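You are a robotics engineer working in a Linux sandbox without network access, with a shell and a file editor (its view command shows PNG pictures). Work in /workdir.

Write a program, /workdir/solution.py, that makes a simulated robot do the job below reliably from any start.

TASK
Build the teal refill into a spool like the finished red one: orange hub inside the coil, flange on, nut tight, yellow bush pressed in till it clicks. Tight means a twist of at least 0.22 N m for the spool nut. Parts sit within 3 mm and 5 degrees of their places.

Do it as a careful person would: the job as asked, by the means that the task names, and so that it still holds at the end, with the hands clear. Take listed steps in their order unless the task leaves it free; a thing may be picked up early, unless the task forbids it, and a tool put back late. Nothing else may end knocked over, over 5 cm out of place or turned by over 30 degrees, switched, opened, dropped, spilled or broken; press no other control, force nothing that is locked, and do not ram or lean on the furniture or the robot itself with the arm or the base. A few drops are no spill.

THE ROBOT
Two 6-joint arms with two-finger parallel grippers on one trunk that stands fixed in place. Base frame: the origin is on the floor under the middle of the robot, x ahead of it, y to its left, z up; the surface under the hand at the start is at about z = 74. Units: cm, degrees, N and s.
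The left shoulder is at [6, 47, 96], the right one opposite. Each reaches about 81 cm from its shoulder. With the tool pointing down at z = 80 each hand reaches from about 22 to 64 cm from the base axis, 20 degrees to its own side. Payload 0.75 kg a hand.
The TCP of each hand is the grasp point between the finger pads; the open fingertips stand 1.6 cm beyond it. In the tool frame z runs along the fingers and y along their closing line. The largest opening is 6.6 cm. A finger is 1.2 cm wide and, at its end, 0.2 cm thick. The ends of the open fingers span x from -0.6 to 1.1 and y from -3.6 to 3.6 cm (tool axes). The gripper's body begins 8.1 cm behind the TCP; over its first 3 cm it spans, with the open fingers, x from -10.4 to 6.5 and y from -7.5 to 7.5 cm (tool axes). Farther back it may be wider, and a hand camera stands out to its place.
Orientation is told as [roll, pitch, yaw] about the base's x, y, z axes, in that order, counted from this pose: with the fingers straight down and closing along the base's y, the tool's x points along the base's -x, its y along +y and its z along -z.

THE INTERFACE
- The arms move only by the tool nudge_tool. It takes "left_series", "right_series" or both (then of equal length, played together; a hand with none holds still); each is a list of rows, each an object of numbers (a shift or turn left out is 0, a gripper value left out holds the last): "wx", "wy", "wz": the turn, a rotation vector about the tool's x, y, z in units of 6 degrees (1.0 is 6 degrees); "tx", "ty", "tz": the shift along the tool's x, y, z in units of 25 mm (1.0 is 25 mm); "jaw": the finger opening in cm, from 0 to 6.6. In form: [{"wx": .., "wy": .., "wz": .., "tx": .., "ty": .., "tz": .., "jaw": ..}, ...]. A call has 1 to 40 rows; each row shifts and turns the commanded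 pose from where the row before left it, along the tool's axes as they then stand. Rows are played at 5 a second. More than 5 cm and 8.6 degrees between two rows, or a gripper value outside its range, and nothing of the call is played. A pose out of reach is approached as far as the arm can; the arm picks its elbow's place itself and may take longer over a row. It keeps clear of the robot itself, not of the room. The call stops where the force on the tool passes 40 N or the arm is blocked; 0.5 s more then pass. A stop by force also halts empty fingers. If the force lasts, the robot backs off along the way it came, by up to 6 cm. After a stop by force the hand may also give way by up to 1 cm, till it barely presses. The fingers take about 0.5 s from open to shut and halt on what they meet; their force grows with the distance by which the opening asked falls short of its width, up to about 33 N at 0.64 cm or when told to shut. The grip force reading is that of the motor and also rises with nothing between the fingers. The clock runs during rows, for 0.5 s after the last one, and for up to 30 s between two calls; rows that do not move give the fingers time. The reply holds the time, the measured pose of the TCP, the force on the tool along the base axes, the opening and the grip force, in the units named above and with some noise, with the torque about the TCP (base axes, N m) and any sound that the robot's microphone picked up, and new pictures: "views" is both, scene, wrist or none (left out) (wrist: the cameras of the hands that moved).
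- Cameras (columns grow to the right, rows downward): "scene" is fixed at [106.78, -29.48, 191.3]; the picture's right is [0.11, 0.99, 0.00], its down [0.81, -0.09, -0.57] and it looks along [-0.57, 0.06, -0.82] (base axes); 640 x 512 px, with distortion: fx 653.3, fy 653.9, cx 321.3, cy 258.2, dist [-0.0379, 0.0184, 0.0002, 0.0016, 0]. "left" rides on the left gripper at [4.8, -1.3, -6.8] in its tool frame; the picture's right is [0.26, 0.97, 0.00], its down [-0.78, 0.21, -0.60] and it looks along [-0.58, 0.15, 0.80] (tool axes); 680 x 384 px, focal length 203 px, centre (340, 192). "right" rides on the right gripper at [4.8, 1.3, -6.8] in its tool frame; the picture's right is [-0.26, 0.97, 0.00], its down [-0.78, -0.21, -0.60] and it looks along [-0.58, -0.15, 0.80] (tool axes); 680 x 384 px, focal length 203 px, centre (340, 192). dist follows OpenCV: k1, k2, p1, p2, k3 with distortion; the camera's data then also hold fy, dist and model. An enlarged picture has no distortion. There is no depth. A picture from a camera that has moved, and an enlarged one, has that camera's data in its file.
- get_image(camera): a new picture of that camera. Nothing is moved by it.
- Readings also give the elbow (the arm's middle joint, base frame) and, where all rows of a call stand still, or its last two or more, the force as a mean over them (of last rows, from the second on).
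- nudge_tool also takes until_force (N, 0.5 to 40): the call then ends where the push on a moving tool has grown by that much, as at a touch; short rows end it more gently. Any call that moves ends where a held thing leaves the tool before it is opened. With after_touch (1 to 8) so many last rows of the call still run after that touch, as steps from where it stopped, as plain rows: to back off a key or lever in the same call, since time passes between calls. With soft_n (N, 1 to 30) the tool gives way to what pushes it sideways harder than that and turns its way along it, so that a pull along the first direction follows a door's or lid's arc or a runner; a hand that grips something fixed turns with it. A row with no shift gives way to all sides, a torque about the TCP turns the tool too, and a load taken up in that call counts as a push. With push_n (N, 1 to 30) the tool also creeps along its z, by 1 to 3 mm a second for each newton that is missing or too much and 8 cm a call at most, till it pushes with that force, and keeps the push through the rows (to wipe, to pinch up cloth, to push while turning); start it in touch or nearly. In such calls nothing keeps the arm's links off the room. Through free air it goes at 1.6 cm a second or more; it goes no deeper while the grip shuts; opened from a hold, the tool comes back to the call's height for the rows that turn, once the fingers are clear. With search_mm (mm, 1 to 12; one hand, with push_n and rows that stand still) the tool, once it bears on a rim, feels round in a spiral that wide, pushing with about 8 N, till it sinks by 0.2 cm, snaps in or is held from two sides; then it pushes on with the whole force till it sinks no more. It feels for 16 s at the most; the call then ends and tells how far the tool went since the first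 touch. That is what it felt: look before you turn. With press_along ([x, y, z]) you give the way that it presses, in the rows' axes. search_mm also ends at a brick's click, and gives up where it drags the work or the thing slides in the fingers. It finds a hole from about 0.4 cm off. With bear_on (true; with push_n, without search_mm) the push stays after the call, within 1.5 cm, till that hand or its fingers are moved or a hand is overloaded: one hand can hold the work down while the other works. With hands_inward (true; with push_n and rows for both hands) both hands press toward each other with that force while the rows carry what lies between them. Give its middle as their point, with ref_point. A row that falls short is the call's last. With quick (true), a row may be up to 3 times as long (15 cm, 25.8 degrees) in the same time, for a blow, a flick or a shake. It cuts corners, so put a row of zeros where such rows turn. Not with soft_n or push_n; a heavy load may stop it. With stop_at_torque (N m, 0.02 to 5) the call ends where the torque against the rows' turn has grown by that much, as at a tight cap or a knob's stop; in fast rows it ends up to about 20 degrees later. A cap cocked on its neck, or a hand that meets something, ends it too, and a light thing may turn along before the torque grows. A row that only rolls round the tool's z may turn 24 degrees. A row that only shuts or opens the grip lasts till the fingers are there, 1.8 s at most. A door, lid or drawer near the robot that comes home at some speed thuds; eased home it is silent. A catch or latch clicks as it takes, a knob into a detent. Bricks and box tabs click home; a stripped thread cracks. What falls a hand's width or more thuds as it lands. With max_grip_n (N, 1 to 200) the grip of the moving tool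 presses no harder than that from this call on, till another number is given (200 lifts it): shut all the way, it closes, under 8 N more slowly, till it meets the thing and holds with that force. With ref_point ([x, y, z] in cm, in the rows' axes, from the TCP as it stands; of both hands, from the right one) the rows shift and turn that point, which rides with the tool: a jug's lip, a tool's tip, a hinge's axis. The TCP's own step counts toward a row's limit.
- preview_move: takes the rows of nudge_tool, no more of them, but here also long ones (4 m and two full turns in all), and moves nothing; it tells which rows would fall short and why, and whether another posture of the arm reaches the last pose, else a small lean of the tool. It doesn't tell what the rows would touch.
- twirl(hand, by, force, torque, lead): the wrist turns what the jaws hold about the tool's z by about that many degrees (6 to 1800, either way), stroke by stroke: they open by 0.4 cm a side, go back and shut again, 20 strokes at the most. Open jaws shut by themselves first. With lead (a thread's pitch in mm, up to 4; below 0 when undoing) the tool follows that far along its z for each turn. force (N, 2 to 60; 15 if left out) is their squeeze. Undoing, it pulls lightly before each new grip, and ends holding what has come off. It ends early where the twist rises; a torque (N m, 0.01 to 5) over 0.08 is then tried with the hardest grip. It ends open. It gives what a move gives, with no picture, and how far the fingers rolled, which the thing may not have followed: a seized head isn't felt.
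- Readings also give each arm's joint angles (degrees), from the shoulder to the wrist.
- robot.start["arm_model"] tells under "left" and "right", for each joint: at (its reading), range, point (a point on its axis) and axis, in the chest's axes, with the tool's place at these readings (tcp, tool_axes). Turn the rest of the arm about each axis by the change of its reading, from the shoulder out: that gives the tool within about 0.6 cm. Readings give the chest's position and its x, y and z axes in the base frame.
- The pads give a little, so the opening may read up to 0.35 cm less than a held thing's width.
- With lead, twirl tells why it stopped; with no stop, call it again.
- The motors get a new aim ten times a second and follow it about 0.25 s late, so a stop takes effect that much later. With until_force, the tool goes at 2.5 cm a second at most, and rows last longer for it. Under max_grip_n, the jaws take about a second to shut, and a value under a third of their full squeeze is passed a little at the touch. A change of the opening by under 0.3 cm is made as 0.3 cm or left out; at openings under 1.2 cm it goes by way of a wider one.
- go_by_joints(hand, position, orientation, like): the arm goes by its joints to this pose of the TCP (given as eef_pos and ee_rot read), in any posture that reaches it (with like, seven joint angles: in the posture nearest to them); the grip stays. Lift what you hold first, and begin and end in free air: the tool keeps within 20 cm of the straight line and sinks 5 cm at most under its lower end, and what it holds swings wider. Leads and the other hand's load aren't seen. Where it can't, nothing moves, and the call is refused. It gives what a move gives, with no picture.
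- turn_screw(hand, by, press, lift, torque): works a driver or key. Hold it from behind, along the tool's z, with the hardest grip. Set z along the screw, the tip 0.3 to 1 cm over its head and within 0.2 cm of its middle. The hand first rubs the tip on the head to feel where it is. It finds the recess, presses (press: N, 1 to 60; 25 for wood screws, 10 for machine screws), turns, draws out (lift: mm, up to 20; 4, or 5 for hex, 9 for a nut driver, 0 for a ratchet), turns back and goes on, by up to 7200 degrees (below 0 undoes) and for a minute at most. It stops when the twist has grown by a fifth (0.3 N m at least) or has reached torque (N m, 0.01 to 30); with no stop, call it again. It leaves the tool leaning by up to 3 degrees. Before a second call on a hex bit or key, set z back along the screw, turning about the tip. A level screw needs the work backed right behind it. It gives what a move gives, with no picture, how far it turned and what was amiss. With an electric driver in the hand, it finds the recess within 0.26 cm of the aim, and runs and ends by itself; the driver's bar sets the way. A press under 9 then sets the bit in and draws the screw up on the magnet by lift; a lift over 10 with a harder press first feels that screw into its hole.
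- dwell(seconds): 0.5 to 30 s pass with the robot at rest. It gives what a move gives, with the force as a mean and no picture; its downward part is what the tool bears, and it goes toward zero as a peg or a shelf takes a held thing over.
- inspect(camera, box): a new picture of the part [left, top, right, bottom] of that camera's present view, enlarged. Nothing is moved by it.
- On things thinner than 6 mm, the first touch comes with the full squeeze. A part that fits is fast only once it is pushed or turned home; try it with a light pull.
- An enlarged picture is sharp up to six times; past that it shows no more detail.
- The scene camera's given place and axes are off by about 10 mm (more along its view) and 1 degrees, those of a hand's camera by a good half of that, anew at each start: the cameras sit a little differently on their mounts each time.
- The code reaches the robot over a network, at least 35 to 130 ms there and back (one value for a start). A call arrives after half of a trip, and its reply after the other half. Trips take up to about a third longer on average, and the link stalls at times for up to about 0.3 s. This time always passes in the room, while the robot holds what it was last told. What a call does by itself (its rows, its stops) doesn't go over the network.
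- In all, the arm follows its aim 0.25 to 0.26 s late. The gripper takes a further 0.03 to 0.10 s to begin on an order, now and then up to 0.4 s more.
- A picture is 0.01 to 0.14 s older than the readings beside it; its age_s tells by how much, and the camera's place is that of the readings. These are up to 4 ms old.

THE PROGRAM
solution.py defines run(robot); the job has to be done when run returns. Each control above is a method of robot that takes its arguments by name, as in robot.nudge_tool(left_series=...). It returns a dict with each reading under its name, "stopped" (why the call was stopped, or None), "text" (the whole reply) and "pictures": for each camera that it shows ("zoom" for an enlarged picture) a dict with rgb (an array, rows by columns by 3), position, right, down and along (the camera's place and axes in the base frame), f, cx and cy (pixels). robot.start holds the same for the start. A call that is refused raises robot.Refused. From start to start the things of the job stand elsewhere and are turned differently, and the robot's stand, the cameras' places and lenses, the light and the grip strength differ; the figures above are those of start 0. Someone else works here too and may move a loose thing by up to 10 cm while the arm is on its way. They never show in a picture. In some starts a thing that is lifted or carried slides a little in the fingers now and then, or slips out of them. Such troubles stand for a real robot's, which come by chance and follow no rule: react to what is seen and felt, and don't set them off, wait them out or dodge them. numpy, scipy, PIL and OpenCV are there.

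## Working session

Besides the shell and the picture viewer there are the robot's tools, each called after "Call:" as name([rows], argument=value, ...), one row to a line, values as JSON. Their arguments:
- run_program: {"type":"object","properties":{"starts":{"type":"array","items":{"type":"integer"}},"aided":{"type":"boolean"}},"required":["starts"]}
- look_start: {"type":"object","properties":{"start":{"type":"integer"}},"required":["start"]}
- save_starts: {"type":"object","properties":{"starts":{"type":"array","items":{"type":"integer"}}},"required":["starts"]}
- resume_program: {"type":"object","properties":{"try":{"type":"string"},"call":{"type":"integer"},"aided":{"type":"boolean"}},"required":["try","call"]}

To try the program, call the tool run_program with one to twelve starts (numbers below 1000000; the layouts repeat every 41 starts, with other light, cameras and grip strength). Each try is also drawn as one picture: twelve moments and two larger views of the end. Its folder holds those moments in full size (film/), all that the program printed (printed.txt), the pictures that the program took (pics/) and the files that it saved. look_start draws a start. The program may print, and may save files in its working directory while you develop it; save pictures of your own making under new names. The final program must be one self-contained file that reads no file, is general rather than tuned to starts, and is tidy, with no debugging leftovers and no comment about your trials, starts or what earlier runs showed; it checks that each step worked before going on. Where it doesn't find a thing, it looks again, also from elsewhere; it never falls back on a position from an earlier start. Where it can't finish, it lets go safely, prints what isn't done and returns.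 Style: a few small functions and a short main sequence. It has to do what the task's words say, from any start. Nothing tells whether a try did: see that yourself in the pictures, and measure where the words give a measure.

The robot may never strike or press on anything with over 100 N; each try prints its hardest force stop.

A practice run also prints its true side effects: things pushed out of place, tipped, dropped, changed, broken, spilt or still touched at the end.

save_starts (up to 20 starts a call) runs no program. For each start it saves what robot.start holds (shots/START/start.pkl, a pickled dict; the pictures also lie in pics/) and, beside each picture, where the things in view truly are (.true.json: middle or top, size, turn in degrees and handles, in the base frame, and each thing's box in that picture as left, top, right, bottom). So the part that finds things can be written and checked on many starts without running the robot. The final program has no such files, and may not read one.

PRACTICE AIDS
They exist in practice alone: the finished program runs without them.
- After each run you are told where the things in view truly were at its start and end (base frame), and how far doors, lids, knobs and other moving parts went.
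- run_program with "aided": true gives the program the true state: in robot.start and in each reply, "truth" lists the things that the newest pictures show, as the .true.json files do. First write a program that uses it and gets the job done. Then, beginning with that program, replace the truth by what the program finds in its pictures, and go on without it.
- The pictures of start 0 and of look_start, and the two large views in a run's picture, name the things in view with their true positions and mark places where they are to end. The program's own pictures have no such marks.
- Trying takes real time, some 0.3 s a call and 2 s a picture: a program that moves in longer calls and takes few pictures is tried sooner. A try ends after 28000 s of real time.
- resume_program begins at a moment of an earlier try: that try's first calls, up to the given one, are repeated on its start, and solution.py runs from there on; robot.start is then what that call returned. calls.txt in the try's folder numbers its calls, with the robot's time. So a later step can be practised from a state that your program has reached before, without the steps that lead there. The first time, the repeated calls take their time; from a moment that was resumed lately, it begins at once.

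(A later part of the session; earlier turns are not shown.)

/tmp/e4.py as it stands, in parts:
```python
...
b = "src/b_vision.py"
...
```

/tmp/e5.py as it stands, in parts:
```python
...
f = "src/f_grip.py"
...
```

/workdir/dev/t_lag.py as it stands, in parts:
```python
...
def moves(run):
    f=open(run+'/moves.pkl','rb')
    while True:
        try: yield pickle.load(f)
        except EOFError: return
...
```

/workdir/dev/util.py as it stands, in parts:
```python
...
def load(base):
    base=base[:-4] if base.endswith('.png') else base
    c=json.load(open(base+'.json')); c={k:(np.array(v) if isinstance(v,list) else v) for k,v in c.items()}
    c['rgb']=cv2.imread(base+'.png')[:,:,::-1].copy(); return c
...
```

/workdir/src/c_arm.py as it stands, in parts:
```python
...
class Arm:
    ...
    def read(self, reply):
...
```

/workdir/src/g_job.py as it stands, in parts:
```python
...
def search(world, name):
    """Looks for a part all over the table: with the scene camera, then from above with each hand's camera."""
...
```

```bash
cd /workdir && R=runs/026_start3; awk -F'[][]' '$2>=296 && $2<=425' $R/calls.log | grep "push_n" | sed "s/nudge r //; s/'//g" | cut -c1-165 | head -70; awk -F'[][]' '$2>=280 && $2<=425' $R/log.txt | grep "REL\|REGRIP" | cut -c1-160
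```

```text
[312] t382.5 n18 {push_n: 12} p[39.45, -37.2, 82.22] r[-0.9, 1.2, -150.0] F[2.5, 0.0, 16.9] T[-0.26, 0.31, 0.23] gap 4.36 gf 30.9
[313] t384.3 n6 {push_n: 1} p[39.34, -37.22, 82.24] r[-1.0, 0.9, -150.1] F[5.9, 1.1, 1.2] T[-0.2, -0.2, 0.1] gap 4.36 gf 31.1
[324] t398.9 n4 {push_n: 22} p[39.76, -37.2, 82.09] r[-1.5, -0.7, 167.4] F[-11.5, -3.8, 24.2] T[-0.13, 0.36, 0.06] gap 4.36 gf 31.1
[325] t400.3 n4 {push_n: 22} p[39.94, -37.15, 81.95] r[-1.6, -0.4, 163.1] F[-9.6, -3.7, 23.6] T[-0.1, 0.34, 0.04] gap 4.36 gf 31.4
[326] t401.7 n4 {push_n: 22} p[39.99, -37.2, 81.73] r[-1.5, -0.4, 159.2] F[-4.6, -2.5, 24.0] T[-0.05, 0.38, 0.03] gap 4.36 gf 31.2
[327] t403.1 n4 {push_n: 22} p[40.06, -37.22, 81.51] r[-1.6, -0.6, 155.8] F[-7.0, -3.5, 23.8] T[-0.26, 0.32, 0.22] gap 4.36 gf 31.1
[328] t404.6 n4 {push_n: 22} p[40.14, -37.23, 81.45] r[-1.6, -0.4, 151.4] F[-3.4, -1.9, 27.1] T[-0.26, 0.51, 0.05] gap 4.36 gf 30.9
[329] t406.0 n4 {push_n: 22} p[40.13, -37.24, 81.45] r[-1.5, -0.5, 147.7] F[-8.2, -5.3, 24.5] T[-0.37, 0.02, 0.23] gap 4.36 gf 31.5
[330] t407.0 n4 {push_n: 22} p[40.23, -37.22, 81.45] r[-1.7, -0.4, 145.8] F[-0.4, 1.5, 1.8] T[-0.33, -0.23, 0.05] gap 4.36 gf 31.1
[331] t408.4 n4 {push_n: 22} p[40.69, -37.18, 81.45] r[-2.6, 0.4, 142.2] F[-9.6, -2.9, 31.7] T[-0.88, 0.91, -0.07] gap 4.36 gf 30.8
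[332] t409.9 n4 {push_n: 22} p[40.73, -37.17, 81.47] r[-2.6, 0.4, 140.4] F[-7.3, -2.5, 27.0] T[-0.93, 0.93, 0.22] gap 4.36 gf 31.4
[333] t411.3 n4 {push_n: 22} p[40.84, -37.21, 81.47] r[-2.8, 0.5, 136.7] F[-5.4, -2.8, 26.1] T[-0.88, 0.88, 0.28] gap 4.36 gf 30.8
[334] t415.3 n17 {push_n: 12} p[40.83, -37.16, 81.48] r[-0.8, 2.9, -153.0] F[-1.3, -2.0, 15.8] T[-0.25, 0.21, 0.21] gap 4.36 gf 31.1
[335] t417.1 n6 {push_n: 1} p[40.61, -37.21, 81.47] r[-0.9, 2.2, -153.3] F[0.9, -0.3, 1.8] T[-0.2, -0.47, 0.1] gap 4.36 gf 30.6
[347] t435.9 n18 {push_n: 12} p[39.84, -36.89, 81.95] r[-0.9, 3.3, -150.5] F[-1.4, 0.1, 15.3] T[-0.18, 0.08, 0.13] gap 4.36 gf 30.9
[348] t437.7 n6 {push_n: 1} p[39.62, -36.97, 81.95] r[-1.1, 2.6, -150.5] F[0.6, 2.3, 3.1] T[-0.1, -0.37, 0.09] gap 4.36 gf 30.8
[357] t452.8 n18 {push_n: 12} p[39.94, -36.82, 81.96] r[-1.1, 1.7, -150.2] F[0.9, -0.1, 18.4] T[-0.02, 0.4, 0.05] gap 4.37 gf 32.1
[358] t454.6 n6 {push_n: 1} p[39.74, -36.89, 81.98] r[-1.2, 1.1, -150.3] F[5.1, 2.0, 1.6] T[0.01, -0.12, 0.02] gap 4.37 gf 31.4
[367] t466.6 n4 {push_n: 22} p[40.27, -36.94, 81.85] r[-1.9, 0.1, 155.9] F[-9.8, -3.0, 25.5] T[-0.19, 0.38, 0.06] gap 4.36 gf 31.0
[368] t468.1 n4 {push_n: 22} p[40.28, -36.94, 81.81] r[-1.8, 0.0, 151.8] F[-15.0, -4.6, 27.8] T[-0.03, 0.27, 0.03] gap 4.36 gf 30.9
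[369] t469.4 n4 {push_n: 22} p[40.32, -36.95, 81.58] r[-1.7, -0.2, 147.7] F[-8.6, -3.7, 24.4] T[-0.17, 0.37, -0.04] gap 4.36 gf 31.4
[370] t470.9 n4 {push_n: 22} p[40.44, -36.91, 81.48] r[-2.1, -0.2, 144.5] F[-7.5, -2.9, 27.1] T[-0.49, 0.44, 0.17] gap 4.36 gf 30.8
[371] t472.3 n4 {push_n: 22} p[40.48, -36.9, 81.47] r[-2.0, -0.1, 140.5] F[-6.0, -3.2, 26.3] T[-0.34, 0.59, 0.09] gap 4.36 gf 30.4
[372] t473.7 n4 {push_n: 22} p[40.49, -36.91, 81.46] r[-2.0, -0.2, 137.4] F[-6.8, -2.9, 26.0] T[-0.68, 0.46, 0.28] gap 4.36 gf 30.8
[373] t475.1 n4 {push_n: 22} p[40.49, -36.92, 81.46] r[-2.0, -0.3, 134.0] F[-6.8, -3.6, 25.0] T[-0.85, 0.59, 0.26] gap 4.36 gf 31.7
[374] t476.1 n4 {push_n: 22} p[40.49, -36.91, 81.49] r[-2.0, -0.4, 132.2] F[0.5, 0.3, 3.9] T[-0.22, -0.18, -0.01] gap 4.36 gf 31.1
[375] t477.5 n4 {push_n: 22} p[40.92, -36.91, 81.47] r[-3.0, 0.2, 129.0] F[-8.4, -3.1, 32.1] T[-0.92, 1.33, -0.05] gap 4.37 gf 31.4
[376] t478.9 n4 {push_n: 22} p[40.96, -36.92, 81.48] r[-3.1, 0.1, 127.1] F[-11.7, -3.7, 24.8] T[-0.75, 0.72, 0.27] gap 4.37 gf 31.0
[377] t480.4 n16 {push_n: 12} p[40.78, -37.04, 81.56] r[-2.8, -1.5, 93.2] F[0.7, 0.8, 1.7] T[0.04, 0.44, -0.09] gap 4.37 gf 31.6
[378] t482.2 n6 {push_n: 1} p[40.78, -37.04, 81.57] r[-2.8, -1.5, 93.4] F[0.2, 0.4, 7.2] T[-0.04, 0.84, -0.13] gap 4.37 gf 31.7
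[387] t492.4 n4 {push_n: 22} p[40.81, -36.71, 81.87] r[-1.9, -0.7, 141.8] F[-10.8, -3.2, 26.6] T[-0.29, 0.51, 0.06] gap 4.37 gf 31.4
[388] t493.9 n4 {push_n: 22} p[40.95, -36.69, 81.84] r[-2.0, -0.6, 137.7] F[-14.7, -4.7, 25.4] T[-0.05, 0.0, 0.04] gap 4.37 gf 31.4
[389] t495.3 n4 {push_n: 22} p[40.96, -36.69, 81.83] r[-2.0, -0.8, 134.1] F[-12.7, -4.0, 26.1] T[-0.41, 0.21, 0.21] gap 4.37 gf 31.8
[390] t496.7 n4 {push_n: 22} p[40.96, -36.7, 81.82] r[-1.8, -0.8, 129.7] F[-5.3, -2.1, 25.8] T[-0.18, 0.38, 0.02] gap 4.37 gf 31.8
[391] t498.1 n4 {push_n: 22} p[40.96, -36.71, 81.79] r[-1.8, -1.0, 125.5] F[-11.9, -3.2, 25.9] T[-0.2, 0.55, 0.05] gap 4.37 gf 30.9
[392] t499.5 n4 {push_n: 22} p[40.97, -36.73, 81.69] r[-1.6, -1.2, 122.2] F[-9.8, -4.0, 26.8] T[-0.37, 0.43, 0.22] gap 4.37 gf 31.3
[393] t501.0 n4 {push_n: 22} p[40.93, -36.75, 81.53] r[-1.4, -1.2, 117.6] F[-9.3, -3.9, 25.7] T[-0.18, 0.53, 0.04] gap 4.36 gf 30.9
[394] t502.4 n4 {push_n: 22} p[41.03, -36.72, 81.48] r[-1.6, -1.4, 114.2] F[-7.4, -2.8, 27.0] T[-0.33, 0.54, 0.23] gap 4.36 gf 31.7
[395] t503.9 n4 {push_n: 22} p[41.03, -36.73, 81.47] r[-1.5, -1.3, 110.1] F[-6.4, -2.5, 27.1] T[-0.17, 0.73, 0.09] gap 4.36 gf 31.0
[396] t505.3 n4 {push_n: 22} p[41.02, -36.73, 81.48] r[-1.4, -1.4, 106.9] F[-7.1, -2.8, 25.1] T[-0.39, 0.43, 0.33] gap 4.36 gf 31.4
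[397] t508.9 n15 {push_n: 12} p[40.26, -37.2, 81.74] r[-1.0, 2.1, -151.2] F[1.2, 0.9, 0.7] T[-0.18, -0.47, -0.01] gap 4.36 gf 31.1
[398] t510.6 n6 {push_n: 1} p[40.25, -37.21, 81.75] r[-1.1, 2.1, -151.1] F[0.1, 0.9, 0.4] T[-0.36, 0.16, 0.04] gap 4.36 gf 31.2
[408] t523.9 n4 {push_n: 22} p[40.46, -37.4, 81.86] r[-2.0, -0.2, 152.8] F[-9.6, -4.5, 24.6] T[-0.13, 0.47, -0.18] gap 4.37 gf 31.9
[409] t525.3 n4 {push_n: 22} p[40.7, -37.32, 81.78] r[-2.5, 0.2, 150.5] F[-7.8, -4.4, 27.5] T[-0.37, 0.33, 0.29] gap 4.36 gf 31.6
[410] t526.7 n4 {push_n: 22} p[40.74, -37.3, 81.47] r[-2.3, -0.1, 145.9] F[-10.5, -4.3, 24.2] T[-0.3, 0.28, 0.14] gap 4.36 gf 31.5
[411] t527.8 n4 {push_n: 22} p[40.83, -37.28, 81.49] r[-2.5, 0.1, 144.6] F[-0.6, 0.9, 2.4] T[-0.34, -0.24, 0.0] gap 4.36 gf 30.7
[412] t529.2 n4 {push_n: 22} p[41.4, -37.02, 81.53] r[-3.9, 1.0, 141.1] F[-7.5, -2.3, 28.9] T[-0.41, 0.48, 0.03] gap 4.37 gf 31.5
[413] t530.6 n4 {push_n: 22} p[41.42, -37.02, 81.51] r[-3.9, 0.9, 138.9] F[-12.1, -3.3, 28.7] T[-0.45, 0.46, 0.24] gap 4.37 gf 31.8
[414] t532.0 n4 {push_n: 22} p[41.54, -37.07, 81.54] r[-4.0, 0.9, 135.6] F[-8.2, -4.2, 27.2] T[-0.71, 0.72, 0.31] gap 4.37 gf 32.9
[415] t533.4 n4 {push_n: 22} p[41.61, -37.11, 81.53] r[-4.2, 0.8, 132.9] F[-3.7, -1.8, 26.6] T[-1.17, 1.12, 0.51] gap 4.37 gf 32.2
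[416] t534.8 n4 {push_n: 22} p[41.76, -37.24, 81.53] r[-4.3, 0.7, 128.3] F[-7.4, -3.5, 27.2] T[-0.84, 0.68, 0.45] gap 4.39 gf 32.6
[417] t536.6 n6 {push_n: 1} p[41.27, -37.27, 81.56] r[-2.9, -0.5, 124.7] F[2.1, -0.7, 3.5] T[-0.01, -0.12, 0.06] gap 4.37 gf 32.1
[291]   REL got_down nut [-0.06  0.03  6.36] [-0.14  1.7 ] | T [0.  0.  6.4] tilt 0 yaw -130.0; half [39.3, -37.2] yaw -178.0
[291]   REL lower nut [-0.06  0.03  6.36] [-0.14  1.7 ] | T [0.  0.  6.4] tilt 0 yaw -130.0; half [39.3, -37.2] yaw -178.0
[297]   REL confirm nut [-0.03  0.02  6.34] [-0.12  2.11] | T [0.  0.  6.4] tilt 0 yaw -130.0; half [39.3, -37.2] yaw -178.0
[304] REGRIP_NUT right
[311]   REL regrip_nut nut [ 0.01 -0.    6.34] [-0.19 -0.35] | T [0.  0.  6.4] tilt 0 yaw -130.0; half [39.3, -37.2] yaw -178.0
[314] REGRIP_NUT right
[323]   REL regrip_nut nut [ 0.01 -0.    6.17] [-0.14 -0.28] | T [0.  0.  6.2] tilt 0 yaw -72.0; half [39.4, -37.2] yaw -179.0
[336] REGRIP_NUT right
[346]   REL regrip_nut nut [ 0.01 -0.    6.07] [-0.14 -0.16] | T [0.  0.  6.2] tilt 0 yaw -41.0; half [40.0, -36.7] yaw -77.0
[349] REGRIP_NUT right
[356]   REL regrip_nut nut [-0.02  0.01  5.94] [-0.25 -0.24] | T [0. 0. 6.] tilt 0 yaw 18.0; half [39.6, -36.9] yaw -76.0
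[359] REGRIP_NUT right
[366]   REL regrip_nut nut [-0.03  0.02  5.74] [-0.24 -0.25] | T [0.  0.  5.8] tilt 0 yaw 53.0; half [39.8, -36.9] yaw -77.0
[379] REGRIP_NUT right
[386]   REL regrip_nut nut [-0.03  0.02  5.72] [-0.23 -0.25] | T [0.  0.  5.8] tilt 0 yaw -7.0; half [40.3, -36.6] yaw -85.0
[399] REGRIP_NUT right
[407]   REL regrip_nut nut [-0.04  0.02  5.7 ] [-0.21 -0.23] | T [0.  0.  5.8] tilt 0 yaw 50.0; half [40.0, -37.3] yaw 13.0
[423]   REL confirm nut [-0.04  0.02  5.68] [-0.2 -0.1] | T [0.  0.  5.8] tilt 0 yaw 25.0; half [41.3, -37.1] yaw -4.0
```

```bash
cd /workdir && cat > dev/t_tw.py <<'E'
import sys,glob,pickle,numpy as np,re
from scipy.spatial.transform import Rotation
for d in sorted(sum([glob.glob('/workdir/runs/%s_*'%k) for k in sys.argv[1:]],[])):
    try: f=open(d+'/moves.pkl','rb')
    except OSError: continue
    ms=[]
    while True:
        try: ms.append(pickle.load(f))
        except EOFError: break
    out=[];prev=None;cur=None
    for n,nm,side,k,o in ms:
        if side!='right': continue
        rows=k.get('right_series',[])
        if k.get('push_n',0)>=5 and any('wz' in r and abs(r['wz'])>0.1 for r in rows):
            z=o['right_eef_pos'][2]; tw=o['right_ft_torque'][2]
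            if cur is None: cur=dict(z0=prev['right_eef_pos'][2],tw=[],big=0,st=''); out.append(cur)
            cur['z']=z; cur['tw'].append(tw); cur['big']|=len(rows)>6; cur['R']=np.hypot(o['right_eef_pos'][0]-6,o['right_eef_pos'][1]+47); cur['gf']=o['right_finger_force']
            if o['stopped']: cur['st']+='!'
        else: cur=None
        prev=o
    if out: print(d.split('/')[-1][:12].ljust(12),'R%.0f gf%.0f'%(out[0]['R'],out[0]['gf']),' '.join('%s%.2f(%s)%s'%('' if c['big'] and len(c['tw'])==1 else 'H%d:'%len(c['tw']),c['z']-c['z0'],'%.2f'%max(c['tw']),c['st']) for c in out))
E
python3 dev/t_tw.py 019 021 022 023 025 026
```

```text
019_start0   R49 gf31 -0.40(0.02) -0.34(0.05) -0.46(0.10) -0.53(0.33) H9:-0.80(0.52)
019_start2   R50 gf32 -0.39(0.10) -0.41(-0.01) -0.58(0.00) -0.39(0.32) H10:-0.49(0.49)
019_start4   R48 gf32 -0.18(0.01) -0.60(-0.01) -0.46(0.02) -0.31(0.29) H8:-0.37(0.53)
019_start5   R47 gf28 -0.31(0.09) -0.39(0.16) -0.39(0.12) -0.47(0.25) H8:-0.55(0.52)
019_start6   R45 gf32 -0.31(0.12) -0.50(0.10) -0.42(0.13) -0.38(0.46) H8:-0.34(0.61)
019_start7   R52 gf30 -0.41(0.00) -0.52(0.04) -0.57(0.04) -0.43(0.31) H5:-0.25(0.51)
021_start0   R49 gf31 -0.32(0.10) -0.51(0.12) -0.44(0.09) -0.31(0.43) H7:-0.65(0.54)
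021_start10  R55 gf32 -0.35(0.05) -0.34(0.11) -0.31(0.04) -0.26(0.29) H7:-0.62(0.53)
021_start4   R50 gf32 -0.29(0.04) -0.65(0.03) -0.42(0.00) -0.32(0.36) H4:-0.08(0.55)
021_start7   R53 gf30 -0.29(0.06) -0.67(0.01) -0.43(0.02) -0.39(0.33) H10:-0.65(0.46)
021_start8   R43 gf32 -0.35(-0.01) -0.23(0.05) -0.44(-0.01) -0.25(0.42) H8:-0.43(0.56)
021_start9   R46 gf30 -0.39(-0.01) -0.27(0.13) -0.47(0.08) -0.28(0.39) H10:-0.49(0.63)
022_start11  R43 gf33 -0.21(-0.11) -0.25(0.04) -0.26(-0.08) -0.39(0.29) H10:-0.37(0.49)
022_start12  R43 gf33 -0.23(0.00) -0.50(0.11) -0.35(0.08) -0.50(0.32) H8:-0.46(0.54)
022_start13  R44 gf31 -0.36(0.06) -0.66(0.09) -0.47(0.00) -0.29(0.36) H6:-0.80(0.51)
022_start15  R54 gf29 -0.29(0.07) -0.50(0.02) -0.36(0.05) -0.58(0.36) H8:-0.41(0.54)
022_start16  R44 gf29 -0.30(0.08) -0.30(0.03) -0.63(0.00) -0.29(0.31) H8:-0.63(0.61)
023_start17  R55 gf32 -0.50(0.04) -0.37(0.10) -0.32(0.04) -0.30(0.30) H9:-0.70(0.50)
023_start18  R48 gf32 -0.31(0.11) -0.27(0.13) -0.25(0.10) -0.43(0.43) H9:-0.65(0.62)
023_start19  R49 gf27 -0.33(0.01) -0.65(0.12) -0.48(0.06) -0.35(0.40) H9:-0.61(0.59)
025_start1   R50 gf30 -0.33(0.10) -0.36(0.09) -0.54(0.19) -0.31(0.42) H6:-0.72(0.61)
025_start2   R51 gf32 -0.28(-0.01) -0.57(-0.01) -0.36(0.01) -0.26(0.40) H7:-0.48(0.50)
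025_start3   R33 gf31 -0.37(0.00) -0.64(0.06) -0.45(0.09) -0.30(0.47) H9:-0.63(0.62)
026_start1   R49 gf30 -0.31(0.13) -0.37(0.21) -0.34(0.12) -0.51(0.39) H7:-0.70(0.56)
026_start18  R48 gf31 -0.41(0.12) -0.32(0.13) -0.29(0.08) -0.51(0.44) H7:-0.48(0.56)
026_start2   R50 gf32 -0.26(0.02) -0.60(0.08) -0.43(0.14) -0.22(0.46) H7:-0.49(0.59)
026_start3   R35 gf31 -0.43(0.23) H11:-1.06(0.28)! -0.69(0.13) -0.38(0.05) H11:-0.57(0.28)!! H11:-0.40(0.33)! H9:-0.74(0.51)!
```

```bash
cd /workdir && cat > dev/t_yaw.py <<'E'
import sys,glob,re,numpy as np
for d in sorted(sum([glob.glob('/workdir/runs/%s_*'%k) for k in sys.argv[1:]],[])):
    try: L=open(d+'/log.txt').read().split('\n')
    except OSError: continue
    v=[]
    for l in L:
        m=re.search(r'REL (confirm|regrip_nut) nut .*\| T \[(.*?)\] tilt (\d+) yaw ([-\d.]+); half .* yaw ([-\d.]+)',l)
        if m: v.append((m.group(1)[0],float(m.group(2).split()[2]),float(m.group(4))-float(m.group(5)),float(m.group(5))))
    if len(v)>3:
        v=v[[i for i,x in enumerate(v) if x[0]=='r'][0]:]
        st=[(a[2]-b[2]+15)%360-15 for a,b in zip(v,v[1:])]; hs=[(a[3]-b[3]+15)%360-15 for a,b in zip(v,v[1:])]
        print(d.split('/')[-1].ljust(12),'z0 %.1f'%v[0][1],'nut',[int(s) for s in st],'total',int(sum(st)),'spool',[int(s) for s in hs])
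E
python3 dev/t_yaw.py 019 021 022 023 025 026; ls dev | tr '\n' ' '
```

```text
019_start0   z0 6.4 nut [303, 322, 307, 149, 3] total 1084 spool [2, 1, 0, 175, 24]
019_start2   z0 6.4 nut [302, 321, 305, 156, 3] total 1087 spool [3, 1, 2, 166, 28]
019_start4   z0 6.4 nut [288, 318, 306, 170, 6] total 1088 spool [1, 3, -1, 152, 19]
019_start5   z0 6.4 nut [316, 319, 309, 139, 2] total 1085 spool [2, 1, -1, 182, 22]
019_start6   z0 6.4 nut [317, 303, 326, 137, 4] total 1087 spool [2, 5, -1, 165, 30]
019_start7   z0 6.4 nut [323, 303, 325, 132, 3] total 1086 spool [2, 4, 1, 169, 19]
021_start0   z0 6.4 nut [302, 321, 305, 155, 1] total 1084 spool [1, 4, 1, 166, 17]
021_start10  z0 6.4 nut [282, 319, 310, 171, 4] total 1086 spool [5, 0, 1, 149, 15]
021_start4   z0 6.4 nut [292, 283, 294, 215, 3] total 1087 spool [2, 13, 1, 90, 15]
021_start7   z0 6.4 nut [322, 304, 324, 134, 5] total 1089 spool [3, 4, 0, 171, 32]
021_start8   z0 6.4 nut [309, 316, 309, 148, 5] total 1087 spool [3, 1, 1, 171, 19]
021_start9   z0 6.4 nut [297, 321, 306, 159, 0] total 1083 spool [4, 0, 2, 162, 34]
022_start11  z0 6.4 nut [306, 315, 313, 164, 5] total 1103 spool [1, 3, 0, 154, 26]
022_start12  z0 6.4 nut [311, 315, 309, 163, 2] total 1100 spool [1, 5, -2, 159, 23]
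022_start13  z0 6.4 nut [318, 315, 306, 145, 2] total 1086 spool [1, 9, -1, 176, 13]
022_start15  z0 6.4 nut [302, 317, 307, 173, 5] total 1104 spool [1, 4, 1, 150, 20]
022_start16  z0 6.4 nut [326, 308, 321, 128, 4] total 1087 spool [2, 2, 2, 174, 25]
023_start17  z0 6.5 nut [331, 307, 321, 139, 4] total 1102 spool [5, 1, 0, 165, 19]
023_start18  z0 6.4 nut [319, 319, 312, 150, 1] total 1101 spool [4, 0, -1, 168, 26]
023_start19  z0 6.4 nut [332, 294, 323, 133, 4] total 1086 spool [1, 13, 1, 171, 32]
025_start1   z0 6.4 nut [286, 320, 305, 171, 1] total 1083 spool [4, 0, 3, 150, 14]
025_start2   z0 6.4 nut [302, 318, 308, 156, 3] total 1087 spool [1, 4, 0, 162, 17]
025_start3   z0 6.4 nut [303, 323, 303, 171, 1] total 1101 spool [1, 4, 1, 152, 27]
026_start1   z0 6.4 nut [326, 305, 320, 130, 4] total 1085 spool [2, 3, 0, 175, 21]
026_start18  z0 6.4 nut [320, 321, 310, 147, -1, 5] total 1102 spool [5, 0, -1, 175, 0, 15]
026_start2   z0 6.4 nut [300, 317, 308, 158, 4] total 1087 spool [2, 5, -2, 161, 15]
026_start3   z0 6.4 nut [301, 71, 302, 324, 52, 41, 8] total 1099 spool [1, 258, -1, 1, 8, 262, 17]
base0.py build.sh debug.py drop.py e1.py e2.py ed.py exp1.py exp2.py exp3.py geo.py lg.sh m0.png m1.png main.py mont.py series.pkl slides.py src_019 src_022 src_024 st.py t_coil.py t_crop.py t_fall.py t_fing.py t_fric.py t_kin.py t_kin2.py t_lag.py t_lag2.py t_lag3.py t_lag4.py t_lean.py t_lie.py t_lim.py t_mount.py t_mount2.py t_prop.py t_surv.py t_tilt.py t_tw.py t_yaw.py util.py z.png 
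```

```bash
cd /workdir && head -30 dev/exp3.py; grep -n "REGRIP\|regrip_nut" runs/026_start2/log.txt | cut -c1-120; awk -F'[][]' '$2>=372 && $2<=392' runs/026_start2/calls.log | sed "s/nudge r //; s/'//g" | cut -c1-165; ls shots | tr '\n' ' '
```

```text
import numpy as np
def run(robot):
    f = open("log.txt", "a")
    def T():
        o = robot.get_image(camera="right"); t = {x["name"].split()[-1]: x for x in o["truth"]}
        return "half %s flange %s tilt %s" % (t["half"]["centre"], t["flange"]["centre"], t["flange"]["tilt"])
    def go(rows, **k):
        o = robot.nudge_tool(right_series=rows, **k)
        extra = [l[:250] for l in o["text"].split("\n") if not l.startswith(("clock", "left_", "right", "chest", "stopped"))]
        print("t%.1f %s p%s F%s gap %.2f %s %s %s" % (o["clock"], k, o["right_eef_pos"], o["right_ft_force"], o["right_finger_gap"], T(), o["stopped"] or "", extra or ""), file=f, flush=True)
        return o
    go([{}])
    go([{}] * 3, push_n=5, search_mm=4)
    go([{}] * 6, push_n=1)
215:[322] REGRIP_NUT right
220:[329]   REL regrip_nut nut [ 0.   -0.    6.37] [-0.13 -0.22] | T [0.  0.  6.4] tilt 0 yaw -141.0; half [53.6, -32.6]
222:[332] REGRIP_NUT right
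227:[338]   REL regrip_nut nut [ 0.   -0.    6.19] [-0.13 -0.28] | T [0.  0.  6.2] tilt 0 yaw -83.0; half [53.8, -32.6] 
229:[341] REGRIP_NUT right
234:[349]   REL regrip_nut nut [-0.01  0.    5.98] [-0.21 -0.35] | T [0. 0. 6.] tilt 0 yaw -45.0; half [54.7, -32.4] yaw
236:[352] REGRIP_NUT right
241:[363]   REL regrip_nut nut [-0.01  0.    5.82] [-0.29 -0.37] | T [0.  0.  5.9] tilt 0 yaw 9.0; half [54.2, -32.6] ya
243:[366] REGRIP_NUT right
248:[374]   REL regrip_nut nut [-0.01  0.    5.76] [-0.31 -0.46] | T [0.  0.  5.8] tilt 0 yaw 50.0; half [53.9, -33.0] y
[372] t505.3 n3  p[53.95, -33.18, 81.92] r[2.4, -1.1, 168.2] F[11.8, 3.3, -4.7] T[0.01, 0.12, -0.03] gap 6.42 gf 0.0
[373] t506.5 n3  p[54.01, -33.19, 82.13] r[2.3, -0.9, 168.2] F[13.8, 4.0, -5.6] T[0.01, 0.03, -0.01] gap 6.42 gf 0.1
[374] t508.0 n3  p[54.0, -33.2, 82.15] r[2.2, -0.7, 168.3] F[18.1, 5.3, -0.7] T[-0.18, 0.43, -0.06] gap 4.42 gf 33.0
[375] t509.4 n4 {push_n: 22} p[54.64, -33.16, 82.08] r[1.2, 1.2, 164.4] F[4.2, 0.2, 15.2] T[-0.38, 0.33, -0.01] gap 4.42 gf 33.2
[376] t510.8 n4 {push_n: 22} p[55.0, -33.05, 82.05] r[0.6, 2.3, 161.4] F[-0.7, -1.0, 23.5] T[-0.14, 0.33, 0.07] gap 4.42 gf 32.8
[377] t512.2 n4 {push_n: 22} p[55.1, -33.04, 81.91] r[0.2, 2.5, 157.9] F[-2.4, -0.3, 24.9] T[-0.33, 0.28, 0.21] gap 4.39 gf 31.9
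[378] t513.6 n4 {push_n: 22} p[55.3, -32.96, 81.8] r[-0.4, 3.0, 154.7] F[-0.1, 0.7, 25.5] T[-0.4, 0.32, 0.19] gap 4.38 gf 31.9
[379] t515.0 n4 {push_n: 22} p[55.34, -32.94, 81.75] r[-0.6, 3.1, 151.5] F[-9.7, -3.1, 24.5] T[-0.18, 0.15, 0.35] gap 4.38 gf 32.0
[380] t516.5 n4 {push_n: 22} p[55.49, -32.94, 81.7] r[-1.2, 3.4, 147.4] F[-1.3, -0.9, 27.2] T[-0.36, 0.33, 0.36] gap 4.39 gf 31.7
[381] t517.9 n4 {push_n: 22} p[55.49, -32.94, 81.66] r[-1.3, 3.3, 145.0] F[-9.3, -3.9, 26.5] T[-0.36, 0.2, 0.59] gap 4.39 gf 32.2
[382] t519.7 n6 {push_n: 1} p[54.91, -33.1, 81.63] r[0.2, 1.9, 140.7] F[-6.2, -2.6, 4.4] T[0.16, -0.67, 0.07] gap 4.38 gf 31.9
[383] t521.1 n3  p[54.47, -33.13, 81.33] r[1.1, 1.0, 140.6] F[-0.8, -0.3, -0.4] T[-0.02, -0.33, 0.08] gap 6.38 gf 0.0
[384] t522.5 n4  p[54.29, -33.22, 84.04] r[1.7, 0.6, 140.5] F[2.4, 0.0, -7.7] T[0.08, -0.26, 0.0] gap 6.38 gf 0.0
[385] t524.9 n9  p[54.42, -33.18, 84.3] r[-1.5, 0.8, 17.0] F[1.4, 0.1, -5.5] T[0.14, -0.22, 0.03] gap 6.38 gf 0.0
[389] t527.9 n5  p[54.27, -33.24, 89.51] r[-1.6, 1.3, 16.9] F[2.7, 1.2, -8.5] T[0.08, -0.32, -0.02] gap 6.38 gf 0.1
[390] t530.7 n11  p[29.19, -34.49, 97.92] r[-3.0, -17.0, 34.9] F[8.2, 4.5, 0.9] T[0.25, -0.2, 0.02] gap 6.38 gf 0.0
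[392] t532.5 nudge l n3  p[29.17, 34.2, 98.13] r[-2.6, -16.9, -26.9] F[4.0, -2.8, 1.4] T[0.22, 0.2, -0.03] gap 4.54 gf 0.0
0 1 10 11 12 13 14 15 16 17 18 19 2 3 4 5 6 7 8 9 
```

```bash
cd /workdir && cat > dev/exp4.py <<'E'
import numpy as np
def run(robot):
    def T():
        o = robot.get_image(camera="right"); t = {x["name"].split()[-1]: x for x in o["truth"]}
        return "rel %s half %s %s" % ((t["nut"]["yaw"] - t["half"]["yaw"]) % 360, t["half"]["yaw"], t["half"]["centre"][:2])
    def go(rows, look=True, **k):
        o = robot.nudge_tool(right_series=rows, **k)
        print("%s n%d p%s r%s Fz %.0f tw %.2f gap %.2f %s %s" % (k.get("push_n"), len(rows), o["right_eef_pos"], o["right_ee_rot"], o["right_ft_force"][2], o["right_ft_torque"][2], o["right_finger_gap"], T() if look else "", (o["stopped"] or "")[:70]))
        return o
    PLAN
E
sed 's/PLAN/go([{}]); go([{"wz":2}]*4+[{}]*2, push_n=22); go([{}]*6, push_n=1, look=False); go([{"jaw":6.4},{"tz":-0.2},{}])/' dev/exp4.py > solution.py
```

```text
(no output)
```

Call:
resume_program(try="026_start2", call=374, aided=true)

```text
start 2: the program ran to its end; ended at 514 s after 7 calls; force stops 0; side effects: none; picture: runs/027_start2/film.png
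truly, at the start (base frame, cm): empty spool half middle [53.5, -32.4, 77.8], turned 97.0 degrees; teal refill coil middle [54.0, -7.7, 75.8], turned 86.0 degrees; orange hub middle [58.4, 7.7, 76.7], turned -84.0 degrees; top flange middle [60.2, -50.0, 74.9], turned -81.0 degrees; spool nut middle [51.2, 7.0, 75.1], turned -84.0 degrees; yellow bush middle [45.8, 6.4, 75.5], turned -84.0 degrees; purple parts tray middle [52.9, 7.2, 74.7], turned -84.0 degrees
truly, at the end (base frame, cm): empty spool half middle [54.9, -33.2, 77.8], turned -114.0 degrees; teal refill coil middle [54.9, -33.3, 76.2], turned -145.0 degrees; orange hub middle [54.9, -33.3, 77.3], turned -2.0 degrees; top flange middle [54.9, -33.3, 78.9], turned 100.0 degrees; spool nut middle [54.9, -33.2, 80.5], turned 5.0 degrees; yellow bush middle [45.8, 6.4, 75.5], turned -84.0 degrees; finished red spool middle [79.8, -35.9, 78.3], turned -77.0 degrees; purple parts tray middle [52.9, 7.2, 74.7], turned -84.0 degrees
None n1 p[53.97, -33.18, 82.15] r[2.2, -0.7, 168.3] Fz 0 tw -0.05 gap 4.42 rel 119.0 half -69.0 [53.9, -33.0] 
22 n6 p[55.03, -33.4, 81.98] r[-1.0, 2.1, 120.9] Fz 24 tw 0.09 gap 4.42 rel 118.0 half -113.0 [55.1, -33.2] 
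1 n6 p[54.82, -33.36, 82.0] r[-0.5, 1.7, 120.0] Fz 3 tw 0.05 gap 4.41  
None n3 p[54.22, -33.32, 81.85] r[0.8, 1.4, 120.3] Fz 0 tw 0.03 gap 6.41 rel 119.0 half -114.0 [54.9, -33.2]
```

```bash
cd /workdir && sed 's/PLAN/go([{}]); go([{}]*12, push_n=22); go([{"wz":1}]*4+[{}]*2, push_n=22); go([{"wz":1}]*4+[{}]*2, push_n=22); go([{"wz":0.5}]*8+[{}]*2, push_n=22); go([{"wz":0.5}]*8+[{}]*2, push_n=26); go([{"wz":-1}]*2+[{}]*2, push_n=26); go([{"wz":-0.5}]*2+[{}]*2, push_n=26); go([{"wz":-0.5}]*2+[{}]*2, push_n=26); go([{"wz":-0.5}]*2+[{}]*2, push_n=26); go([{"wz":-0.5}]*2+[{}]*2, push_n=26); go([{"wz":-0.5}]*2+[{}]*2, push_n=26); go([{"wz":-0.5}]*2+[{}]*2, push_n=26)/' dev/exp4.py > solution.py
```

```text
(no output)
```

Call:
resume_program(try="026_start2", call=374, aided=true)

```text
start 2: the program ran to its end; ended at 532 s after 26 calls; force stops 0; side effects: rf flange is still touched; rf nut is still touched; picture: runs/028_start2/film.png
truly, at the start (base frame, cm): empty spool half middle [53.5, -32.4, 77.8], turned 97.0 degrees; teal refill coil middle [54.0, -7.7, 75.8], turned 86.0 degrees; orange hub middle [58.4, 7.7, 76.7], turned -84.0 degrees; top flange middle [60.2, -50.0, 74.9], turned -81.0 degrees; spool nut middle [51.2, 7.0, 75.1], turned -84.0 degrees; yellow bush middle [45.8, 6.4, 75.5], turned -84.0 degrees; purple parts tray middle [52.9, 7.2, 74.7], turned -84.0 degrees
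truly, at the end (base frame, cm): empty spool half middle [55.8, -31.6, 77.8], turned -107.0 degrees; teal refill coil middle [55.7, -31.6, 76.2], turned -138.0 degrees; top flange middle [55.8, -31.7, 78.9], turned 107.0 degrees; spool nut middle [55.8, -31.6, 80.5], turned 7.0 degrees; yellow bush middle [45.8, 6.4, 75.5], turned -84.0 degrees; finished red spool middle [79.8, -35.9, 78.3], turned -77.0 degrees; purple parts tray middle [52.9, 7.2, 74.7], turned -84.0 degrees
None n1 p[53.97, -33.18, 82.15] r[2.2, -0.7, 168.3] Fz 0 tw -0.05 gap 4.42 rel 119.0 half -69.0 [53.9, -33.0] 
22 n12 p[55.05, -32.96, 82.04] r[0.5, 2.6, 168.0] Fz 26 tw -0.12 gap 4.43 rel 118.0 half -68.0 [55.0, -32.7] 
22 n6 p[55.35, -32.94, 81.75] r[-0.8, 3.1, 148.0] Fz 26 tw 0.39 gap 4.38 rel 116.0 half -79.0 [55.3, -32.7] 
22 n6 p[55.59, -33.05, 81.67] r[-2.4, 2.7, 123.5] Fz 26 tw 0.42 gap 4.41 rel 116.0 half -102.0 [55.6, -32.8] 
22 n10 p[55.76, -33.07, 81.58] r[-3.7, 1.4, 100.0] Fz 25 tw 0.54 gap 4.43 rel 114.0 half -123.0 [55.8, -32.9] 
26 n10 p[55.97, -33.13, 81.5] r[-4.3, -0.7, 74.4] Fz 31 tw 0.33 gap 4.45 rel 114.0 half -148.0 [56.0, -32.9] 
26 n4 p[55.96, -32.92, 81.48] r[-4.2, -1.0, 79.8] Fz 30 tw -0.69 gap 4.43 rel 114.0 half -143.0 [56.0, -32.7] 
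26 n4 p[55.84, -32.53, 81.51] r[-4.2, -0.7, 85.8] Fz 32 tw -0.67 gap 4.45 rel 113.0 half -137.0 [55.9, -32.3] 
26 n4 p[55.82, -32.3, 81.49] r[-4.2, -0.4, 92.0] Fz 32 tw -0.61 gap 4.45 rel 113.0 half -131.0 [55.9, -32.1] 
26 n4 p[55.75, -32.15, 81.48] r[-4.2, -0.1, 98.0] Fz 32 tw -0.68 gap 4.45 rel 114.0 half -126.0 [55.8, -31.9] 
26 n4 p[55.74, -31.98, 81.51] r[-4.2, 0.6, 104.6] Fz 31 tw -0.66 gap 4.45 rel 114.0 half -119.0 [55.8, -31.8] 
26 n4 p[55.69, -31.88, 81.51] r[-4.1, 0.9, 110.9] Fz 31 tw -0.64 gap 4.45 rel 114.0 half -113.0 [55.8, -31.7] 
26 n4 p[55.66, -31.8, 81.51] r[-4.0, 1.3, 116.8] Fz 32 tw -0.61 gap 4.45 rel 114.0 half -107.0 [55.8, -31.6]
```

```bash
cd /workdir && cat > dev/t_tw2.py <<'E'
import sys,glob,pickle,numpy as np
for d in sorted(sum([glob.glob('/workdir/runs/%s_*'%k) for k in sys.argv[1:]],[])):
    try: f=open(d+'/moves.pkl','rb')
    except OSError: continue
    ms=[]
    while True:
        try: ms.append(pickle.load(f))
        except EOFError: break
    out=[];prev=None;z0=None
    for n,nm,side,k,o in ms:
        if side!='right': continue
        rows=k.get('right_series',[])
        if k.get('push_n',0)>=14 and any('wz' in r and abs(r['wz'])>0.1 for r in rows):
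            if z0 is None: z0=prev['right_eef_pos'][2]; out.append('|')
            out.append('%2.0f/%2.0f'%(100*(z0-o['right_eef_pos'][2]),100*o['right_ft_torque'][2]))
        else: z0=None
        prev=o
    if out: print(d.split('/')[-1][:12].ljust(12),' '.join(out)[:150])
E
python3 dev/t_tw2.py 019 021 022 023 025 026
```

```text
019_start0   | 14/-6 44/-3 76/ 7 83/32 83/34 84/42 82/49 81/43 80/52
019_start2   |  4/-5  8/28 27/32 33/31 38/40 43/44 47/34 49/37 46/49 49/49
019_start4   |  6/-4 14/ 9 19/34 24/36 26/30 29/53 35/43 37/53
019_start5   | 17/-9 30/16 40/22 46/28 52/39 55/40 55/37 55/52
019_start6   |  8/14 17/28 23/35 26/46 35/30 37/44 35/46 34/61
019_start7   |  9/ 4 14/17 18/22 22/51 25/51
021_start0   |  5/-3 29/ 1 43/15 55/28 66/24 62/44 65/54
021_start10  |  5/ 0 21/15 33/25 45/32 50/45 59/53 62/50
021_start4   |  7/10 10/23 10/52  8/55
021_start7   |  7/11 11/34 15/33 23/36 32/45 55/46 63/41 68/35 67/40 65/41
021_start8   |  5/-1 19/ 8 24/27 31/38 37/36 39/41 41/46 43/56
021_start9   | 21/-17 38/ 7 48/24 46/26 50/25 50/31 49/41 50/42 49/46 49/63
022_start11  |  4/-7 21/-3 19/19 23/24 29/25 33/36 36/49 38/35 36/39 37/39
022_start12  | 14/-10 24/15 34/22 40/33 45/32 45/36 45/54 46/54
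022_start13  | 12/-4 30/15 49/18 54/30 71/51 80/47
022_start15  |  8/ 2 24/ 0 27/25 31/32 35/42 38/47 39/44 41/54
022_start16  |  8/ 4 13/31 16/36 21/45 33/49 54/43 60/43 63/61
023_start17  | 10/12 22/24 33/34 38/28 50/39 68/33 68/26 70/40 70/50
023_start18  | 17/-6 34/19 46/27 56/36 61/34 60/43 63/48 61/51 65/62
023_start19  |  9/ 6 18/23 25/34 39/40 52/37 58/36 63/37 63/46 61/59
025_start1   | 17/-4 35/ 9 55/36 69/41 72/46 72/61
025_start2   |  4/-8 16/-2 28/18 37/27 39/50 45/44 48/47
025_start3   | 33/ 5 62/ 6 63/12 63/32 63/40 64/39 63/39 63/42 63/62
026_start1   | 13/21 23/42 34/45 42/41 63/56 72/46 70/51
026_start18  |  7/ 4 17/ 9 28/33 36/38 40/45 44/47 48/56
026_start2   |  7/-1 10/ 7 24/21 35/19 40/35 45/36 49/59
026_start3   | 45/ 6 59/ 4 81/ 3 103/22 109/ 5 109/23 109/ 5 109/-7 107/22 107/28 | 28/ 6 32/ 3 55/-4 65/17 66/ 9 67/28 67/26 64/-1 66/-5 65/27 | 27/ 6 30/ 4 31/21
```

```bash
cd /workdir && sed 's/PLAN/go([{}]*12, push_n=20); [go([{"wz":-0.3},{},{}], push_n=20) for _ in range(20)]/' dev/exp4.py > solution.py
```

```text
(no output)
```

Call:
resume_program(try="026_start2", call=374, aided=true)

```text
start 2: the program ran to its end; ended at 535 s after 42 calls; force stops 0; side effects: rf nut is still touched; picture: runs/029_start2/film.png
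truly, at the start (base frame, cm): empty spool half middle [53.5, -32.4, 77.8], turned 97.0 degrees; teal refill coil middle [54.0, -7.7, 75.8], turned 86.0 degrees; orange hub middle [58.4, 7.7, 76.7], turned -84.0 degrees; top flange middle [60.2, -50.0, 74.9], turned -81.0 degrees; spool nut middle [51.2, 7.0, 75.1], turned -84.0 degrees; yellow bush middle [45.8, 6.4, 75.5], turned -84.0 degrees; purple parts tray middle [52.9, 7.2, 74.7], turned -84.0 degrees
truly, at the end (base frame, cm): empty spool half middle [55.2, -32.7, 77.8], turned -66.0 degrees; teal refill coil middle [55.2, -32.7, 76.2], turned -97.0 degrees; top flange middle [55.2, -32.7, 78.9], turned 148.0 degrees; spool nut middle [55.2, -32.7, 80.5], turned 76.0 degrees; yellow bush middle [45.8, 6.4, 75.5], turned -84.0 degrees; finished red spool middle [79.8, -35.9, 78.3], turned -77.0 degrees; purple parts tray middle [52.9, 7.2, 74.7], turned -84.0 degrees
20 n12 p[54.94, -33.0, 82.05] r[0.7, 2.2, 168.0] Fz 22 tw -0.11 gap 4.43 rel 119.0 half -69.0 [54.9, -32.7] 
20 n3 p[54.97, -33.0, 82.03] r[0.4, 2.1, 168.3] Fz 22 tw -0.33 gap 4.43 rel 118.0 half -68.0 [55.0, -32.7] 
20 n3 p[55.06, -32.96, 82.03] r[0.3, 2.5, 170.0] Fz 22 tw -0.35 gap 4.43 rel 119.0 half -67.0 [55.1, -32.7] 
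20 n3 p[55.06, -32.96, 82.03] r[0.3, 2.4, 171.6] Fz 22 tw -0.29 gap 4.43 rel 121.0 half -67.0 [55.1, -32.7] 
20 n3 p[55.16, -32.96, 82.03] r[0.4, 2.6, 174.1] Fz 23 tw -0.20 gap 4.43 rel 123.0 half -67.0 [55.2, -32.7] 
20 n3 p[55.17, -32.96, 82.03] r[0.4, 2.5, 175.9] Fz 24 tw -0.18 gap 4.43 rel 125.0 half -67.0 [55.2, -32.7] 
20 n3 p[55.17, -32.96, 82.02] r[0.5, 2.5, 177.9] Fz 24 tw -0.17 gap 4.43 rel 127.0 half -67.0 [55.2, -32.7] 
20 n3 p[55.18, -32.95, 82.02] r[0.6, 2.5, -179.9] Fz 24 tw -0.15 gap 4.43 rel 129.0 half -67.0 [55.2, -32.7] 
20 n3 p[55.18, -32.95, 82.01] r[0.7, 2.5, -178.2] Fz 24 tw -0.13 gap 4.43 rel 131.0 half -67.0 [55.2, -32.7] 
20 n3 p[55.19, -32.95, 82.01] r[0.7, 2.4, -176.4] Fz 24 tw -0.09 gap 4.42 rel 133.0 half -67.0 [55.2, -32.7] 
20 n3 p[55.2, -32.95, 82.0] r[0.8, 2.4, -174.4] Fz 24 tw -0.09 gap 4.42 rel 135.0 half -67.0 [55.2, -32.7] 
20 n3 p[55.2, -32.95, 82.0] r[0.9, 2.4, -172.5] Fz 24 tw -0.10 gap 4.42 rel 137.0 half -67.0 [55.2, -32.7] 
20 n3 p[55.21, -32.95, 81.99] r[1.0, 2.4, -170.7] Fz 24 tw -0.07 gap 4.42 rel 139.0 half -67.0 [55.2, -32.7] 
20 n3 p[55.21, -32.94, 81.99] r[1.0, 2.3, -168.8] Fz 23 tw -0.07 gap 4.42 rel 141.0 half -67.0 [55.2, -32.7] 
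20 n3 p[55.2, -32.95, 81.97] r[1.3, 2.5, -167.6] Fz 25 tw -0.17 gap 4.41 rel 142.0 half -67.0 [55.2, -32.7] 
20 n3 p[55.2, -32.95, 81.97] r[1.3, 2.5, -167.6] Fz 23 tw -0.09 gap 4.41 rel 141.0 half -66.0 [55.2, -32.7] 
20 n3 p[55.2, -32.95, 81.98] r[1.4, 2.5, -167.6] Fz 23 tw -0.14 gap 4.41 rel 141.0 half -66.0 [55.2, -32.7] 
20 n3 p[55.21, -32.95, 81.97] r[1.4, 2.5, -167.6] Fz 24 tw -0.12 gap 4.41 rel 141.0 half -66.0 [55.2, -32.7] 
20 n3 p[55.21, -32.95, 81.97] r[1.4, 2.5, -167.5] Fz 24 tw -0.19 gap 4.41 rel 141.0 half -66.0 [55.2, -32.7] 
20 n3 p[55.21, -32.95, 81.97] r[1.5, 2.5, -167.4] Fz 25 tw -0.15 gap 4.41 rel 141.0 half -66.0 [55.2, -32.7] 
20 n3 p[55.21, -32.95, 81.97] r[1.6, 2.5, -167.3] Fz 23 tw -0.15 gap 4.39 rel 142.0 half -66.0 [55.2, -32.7]
```

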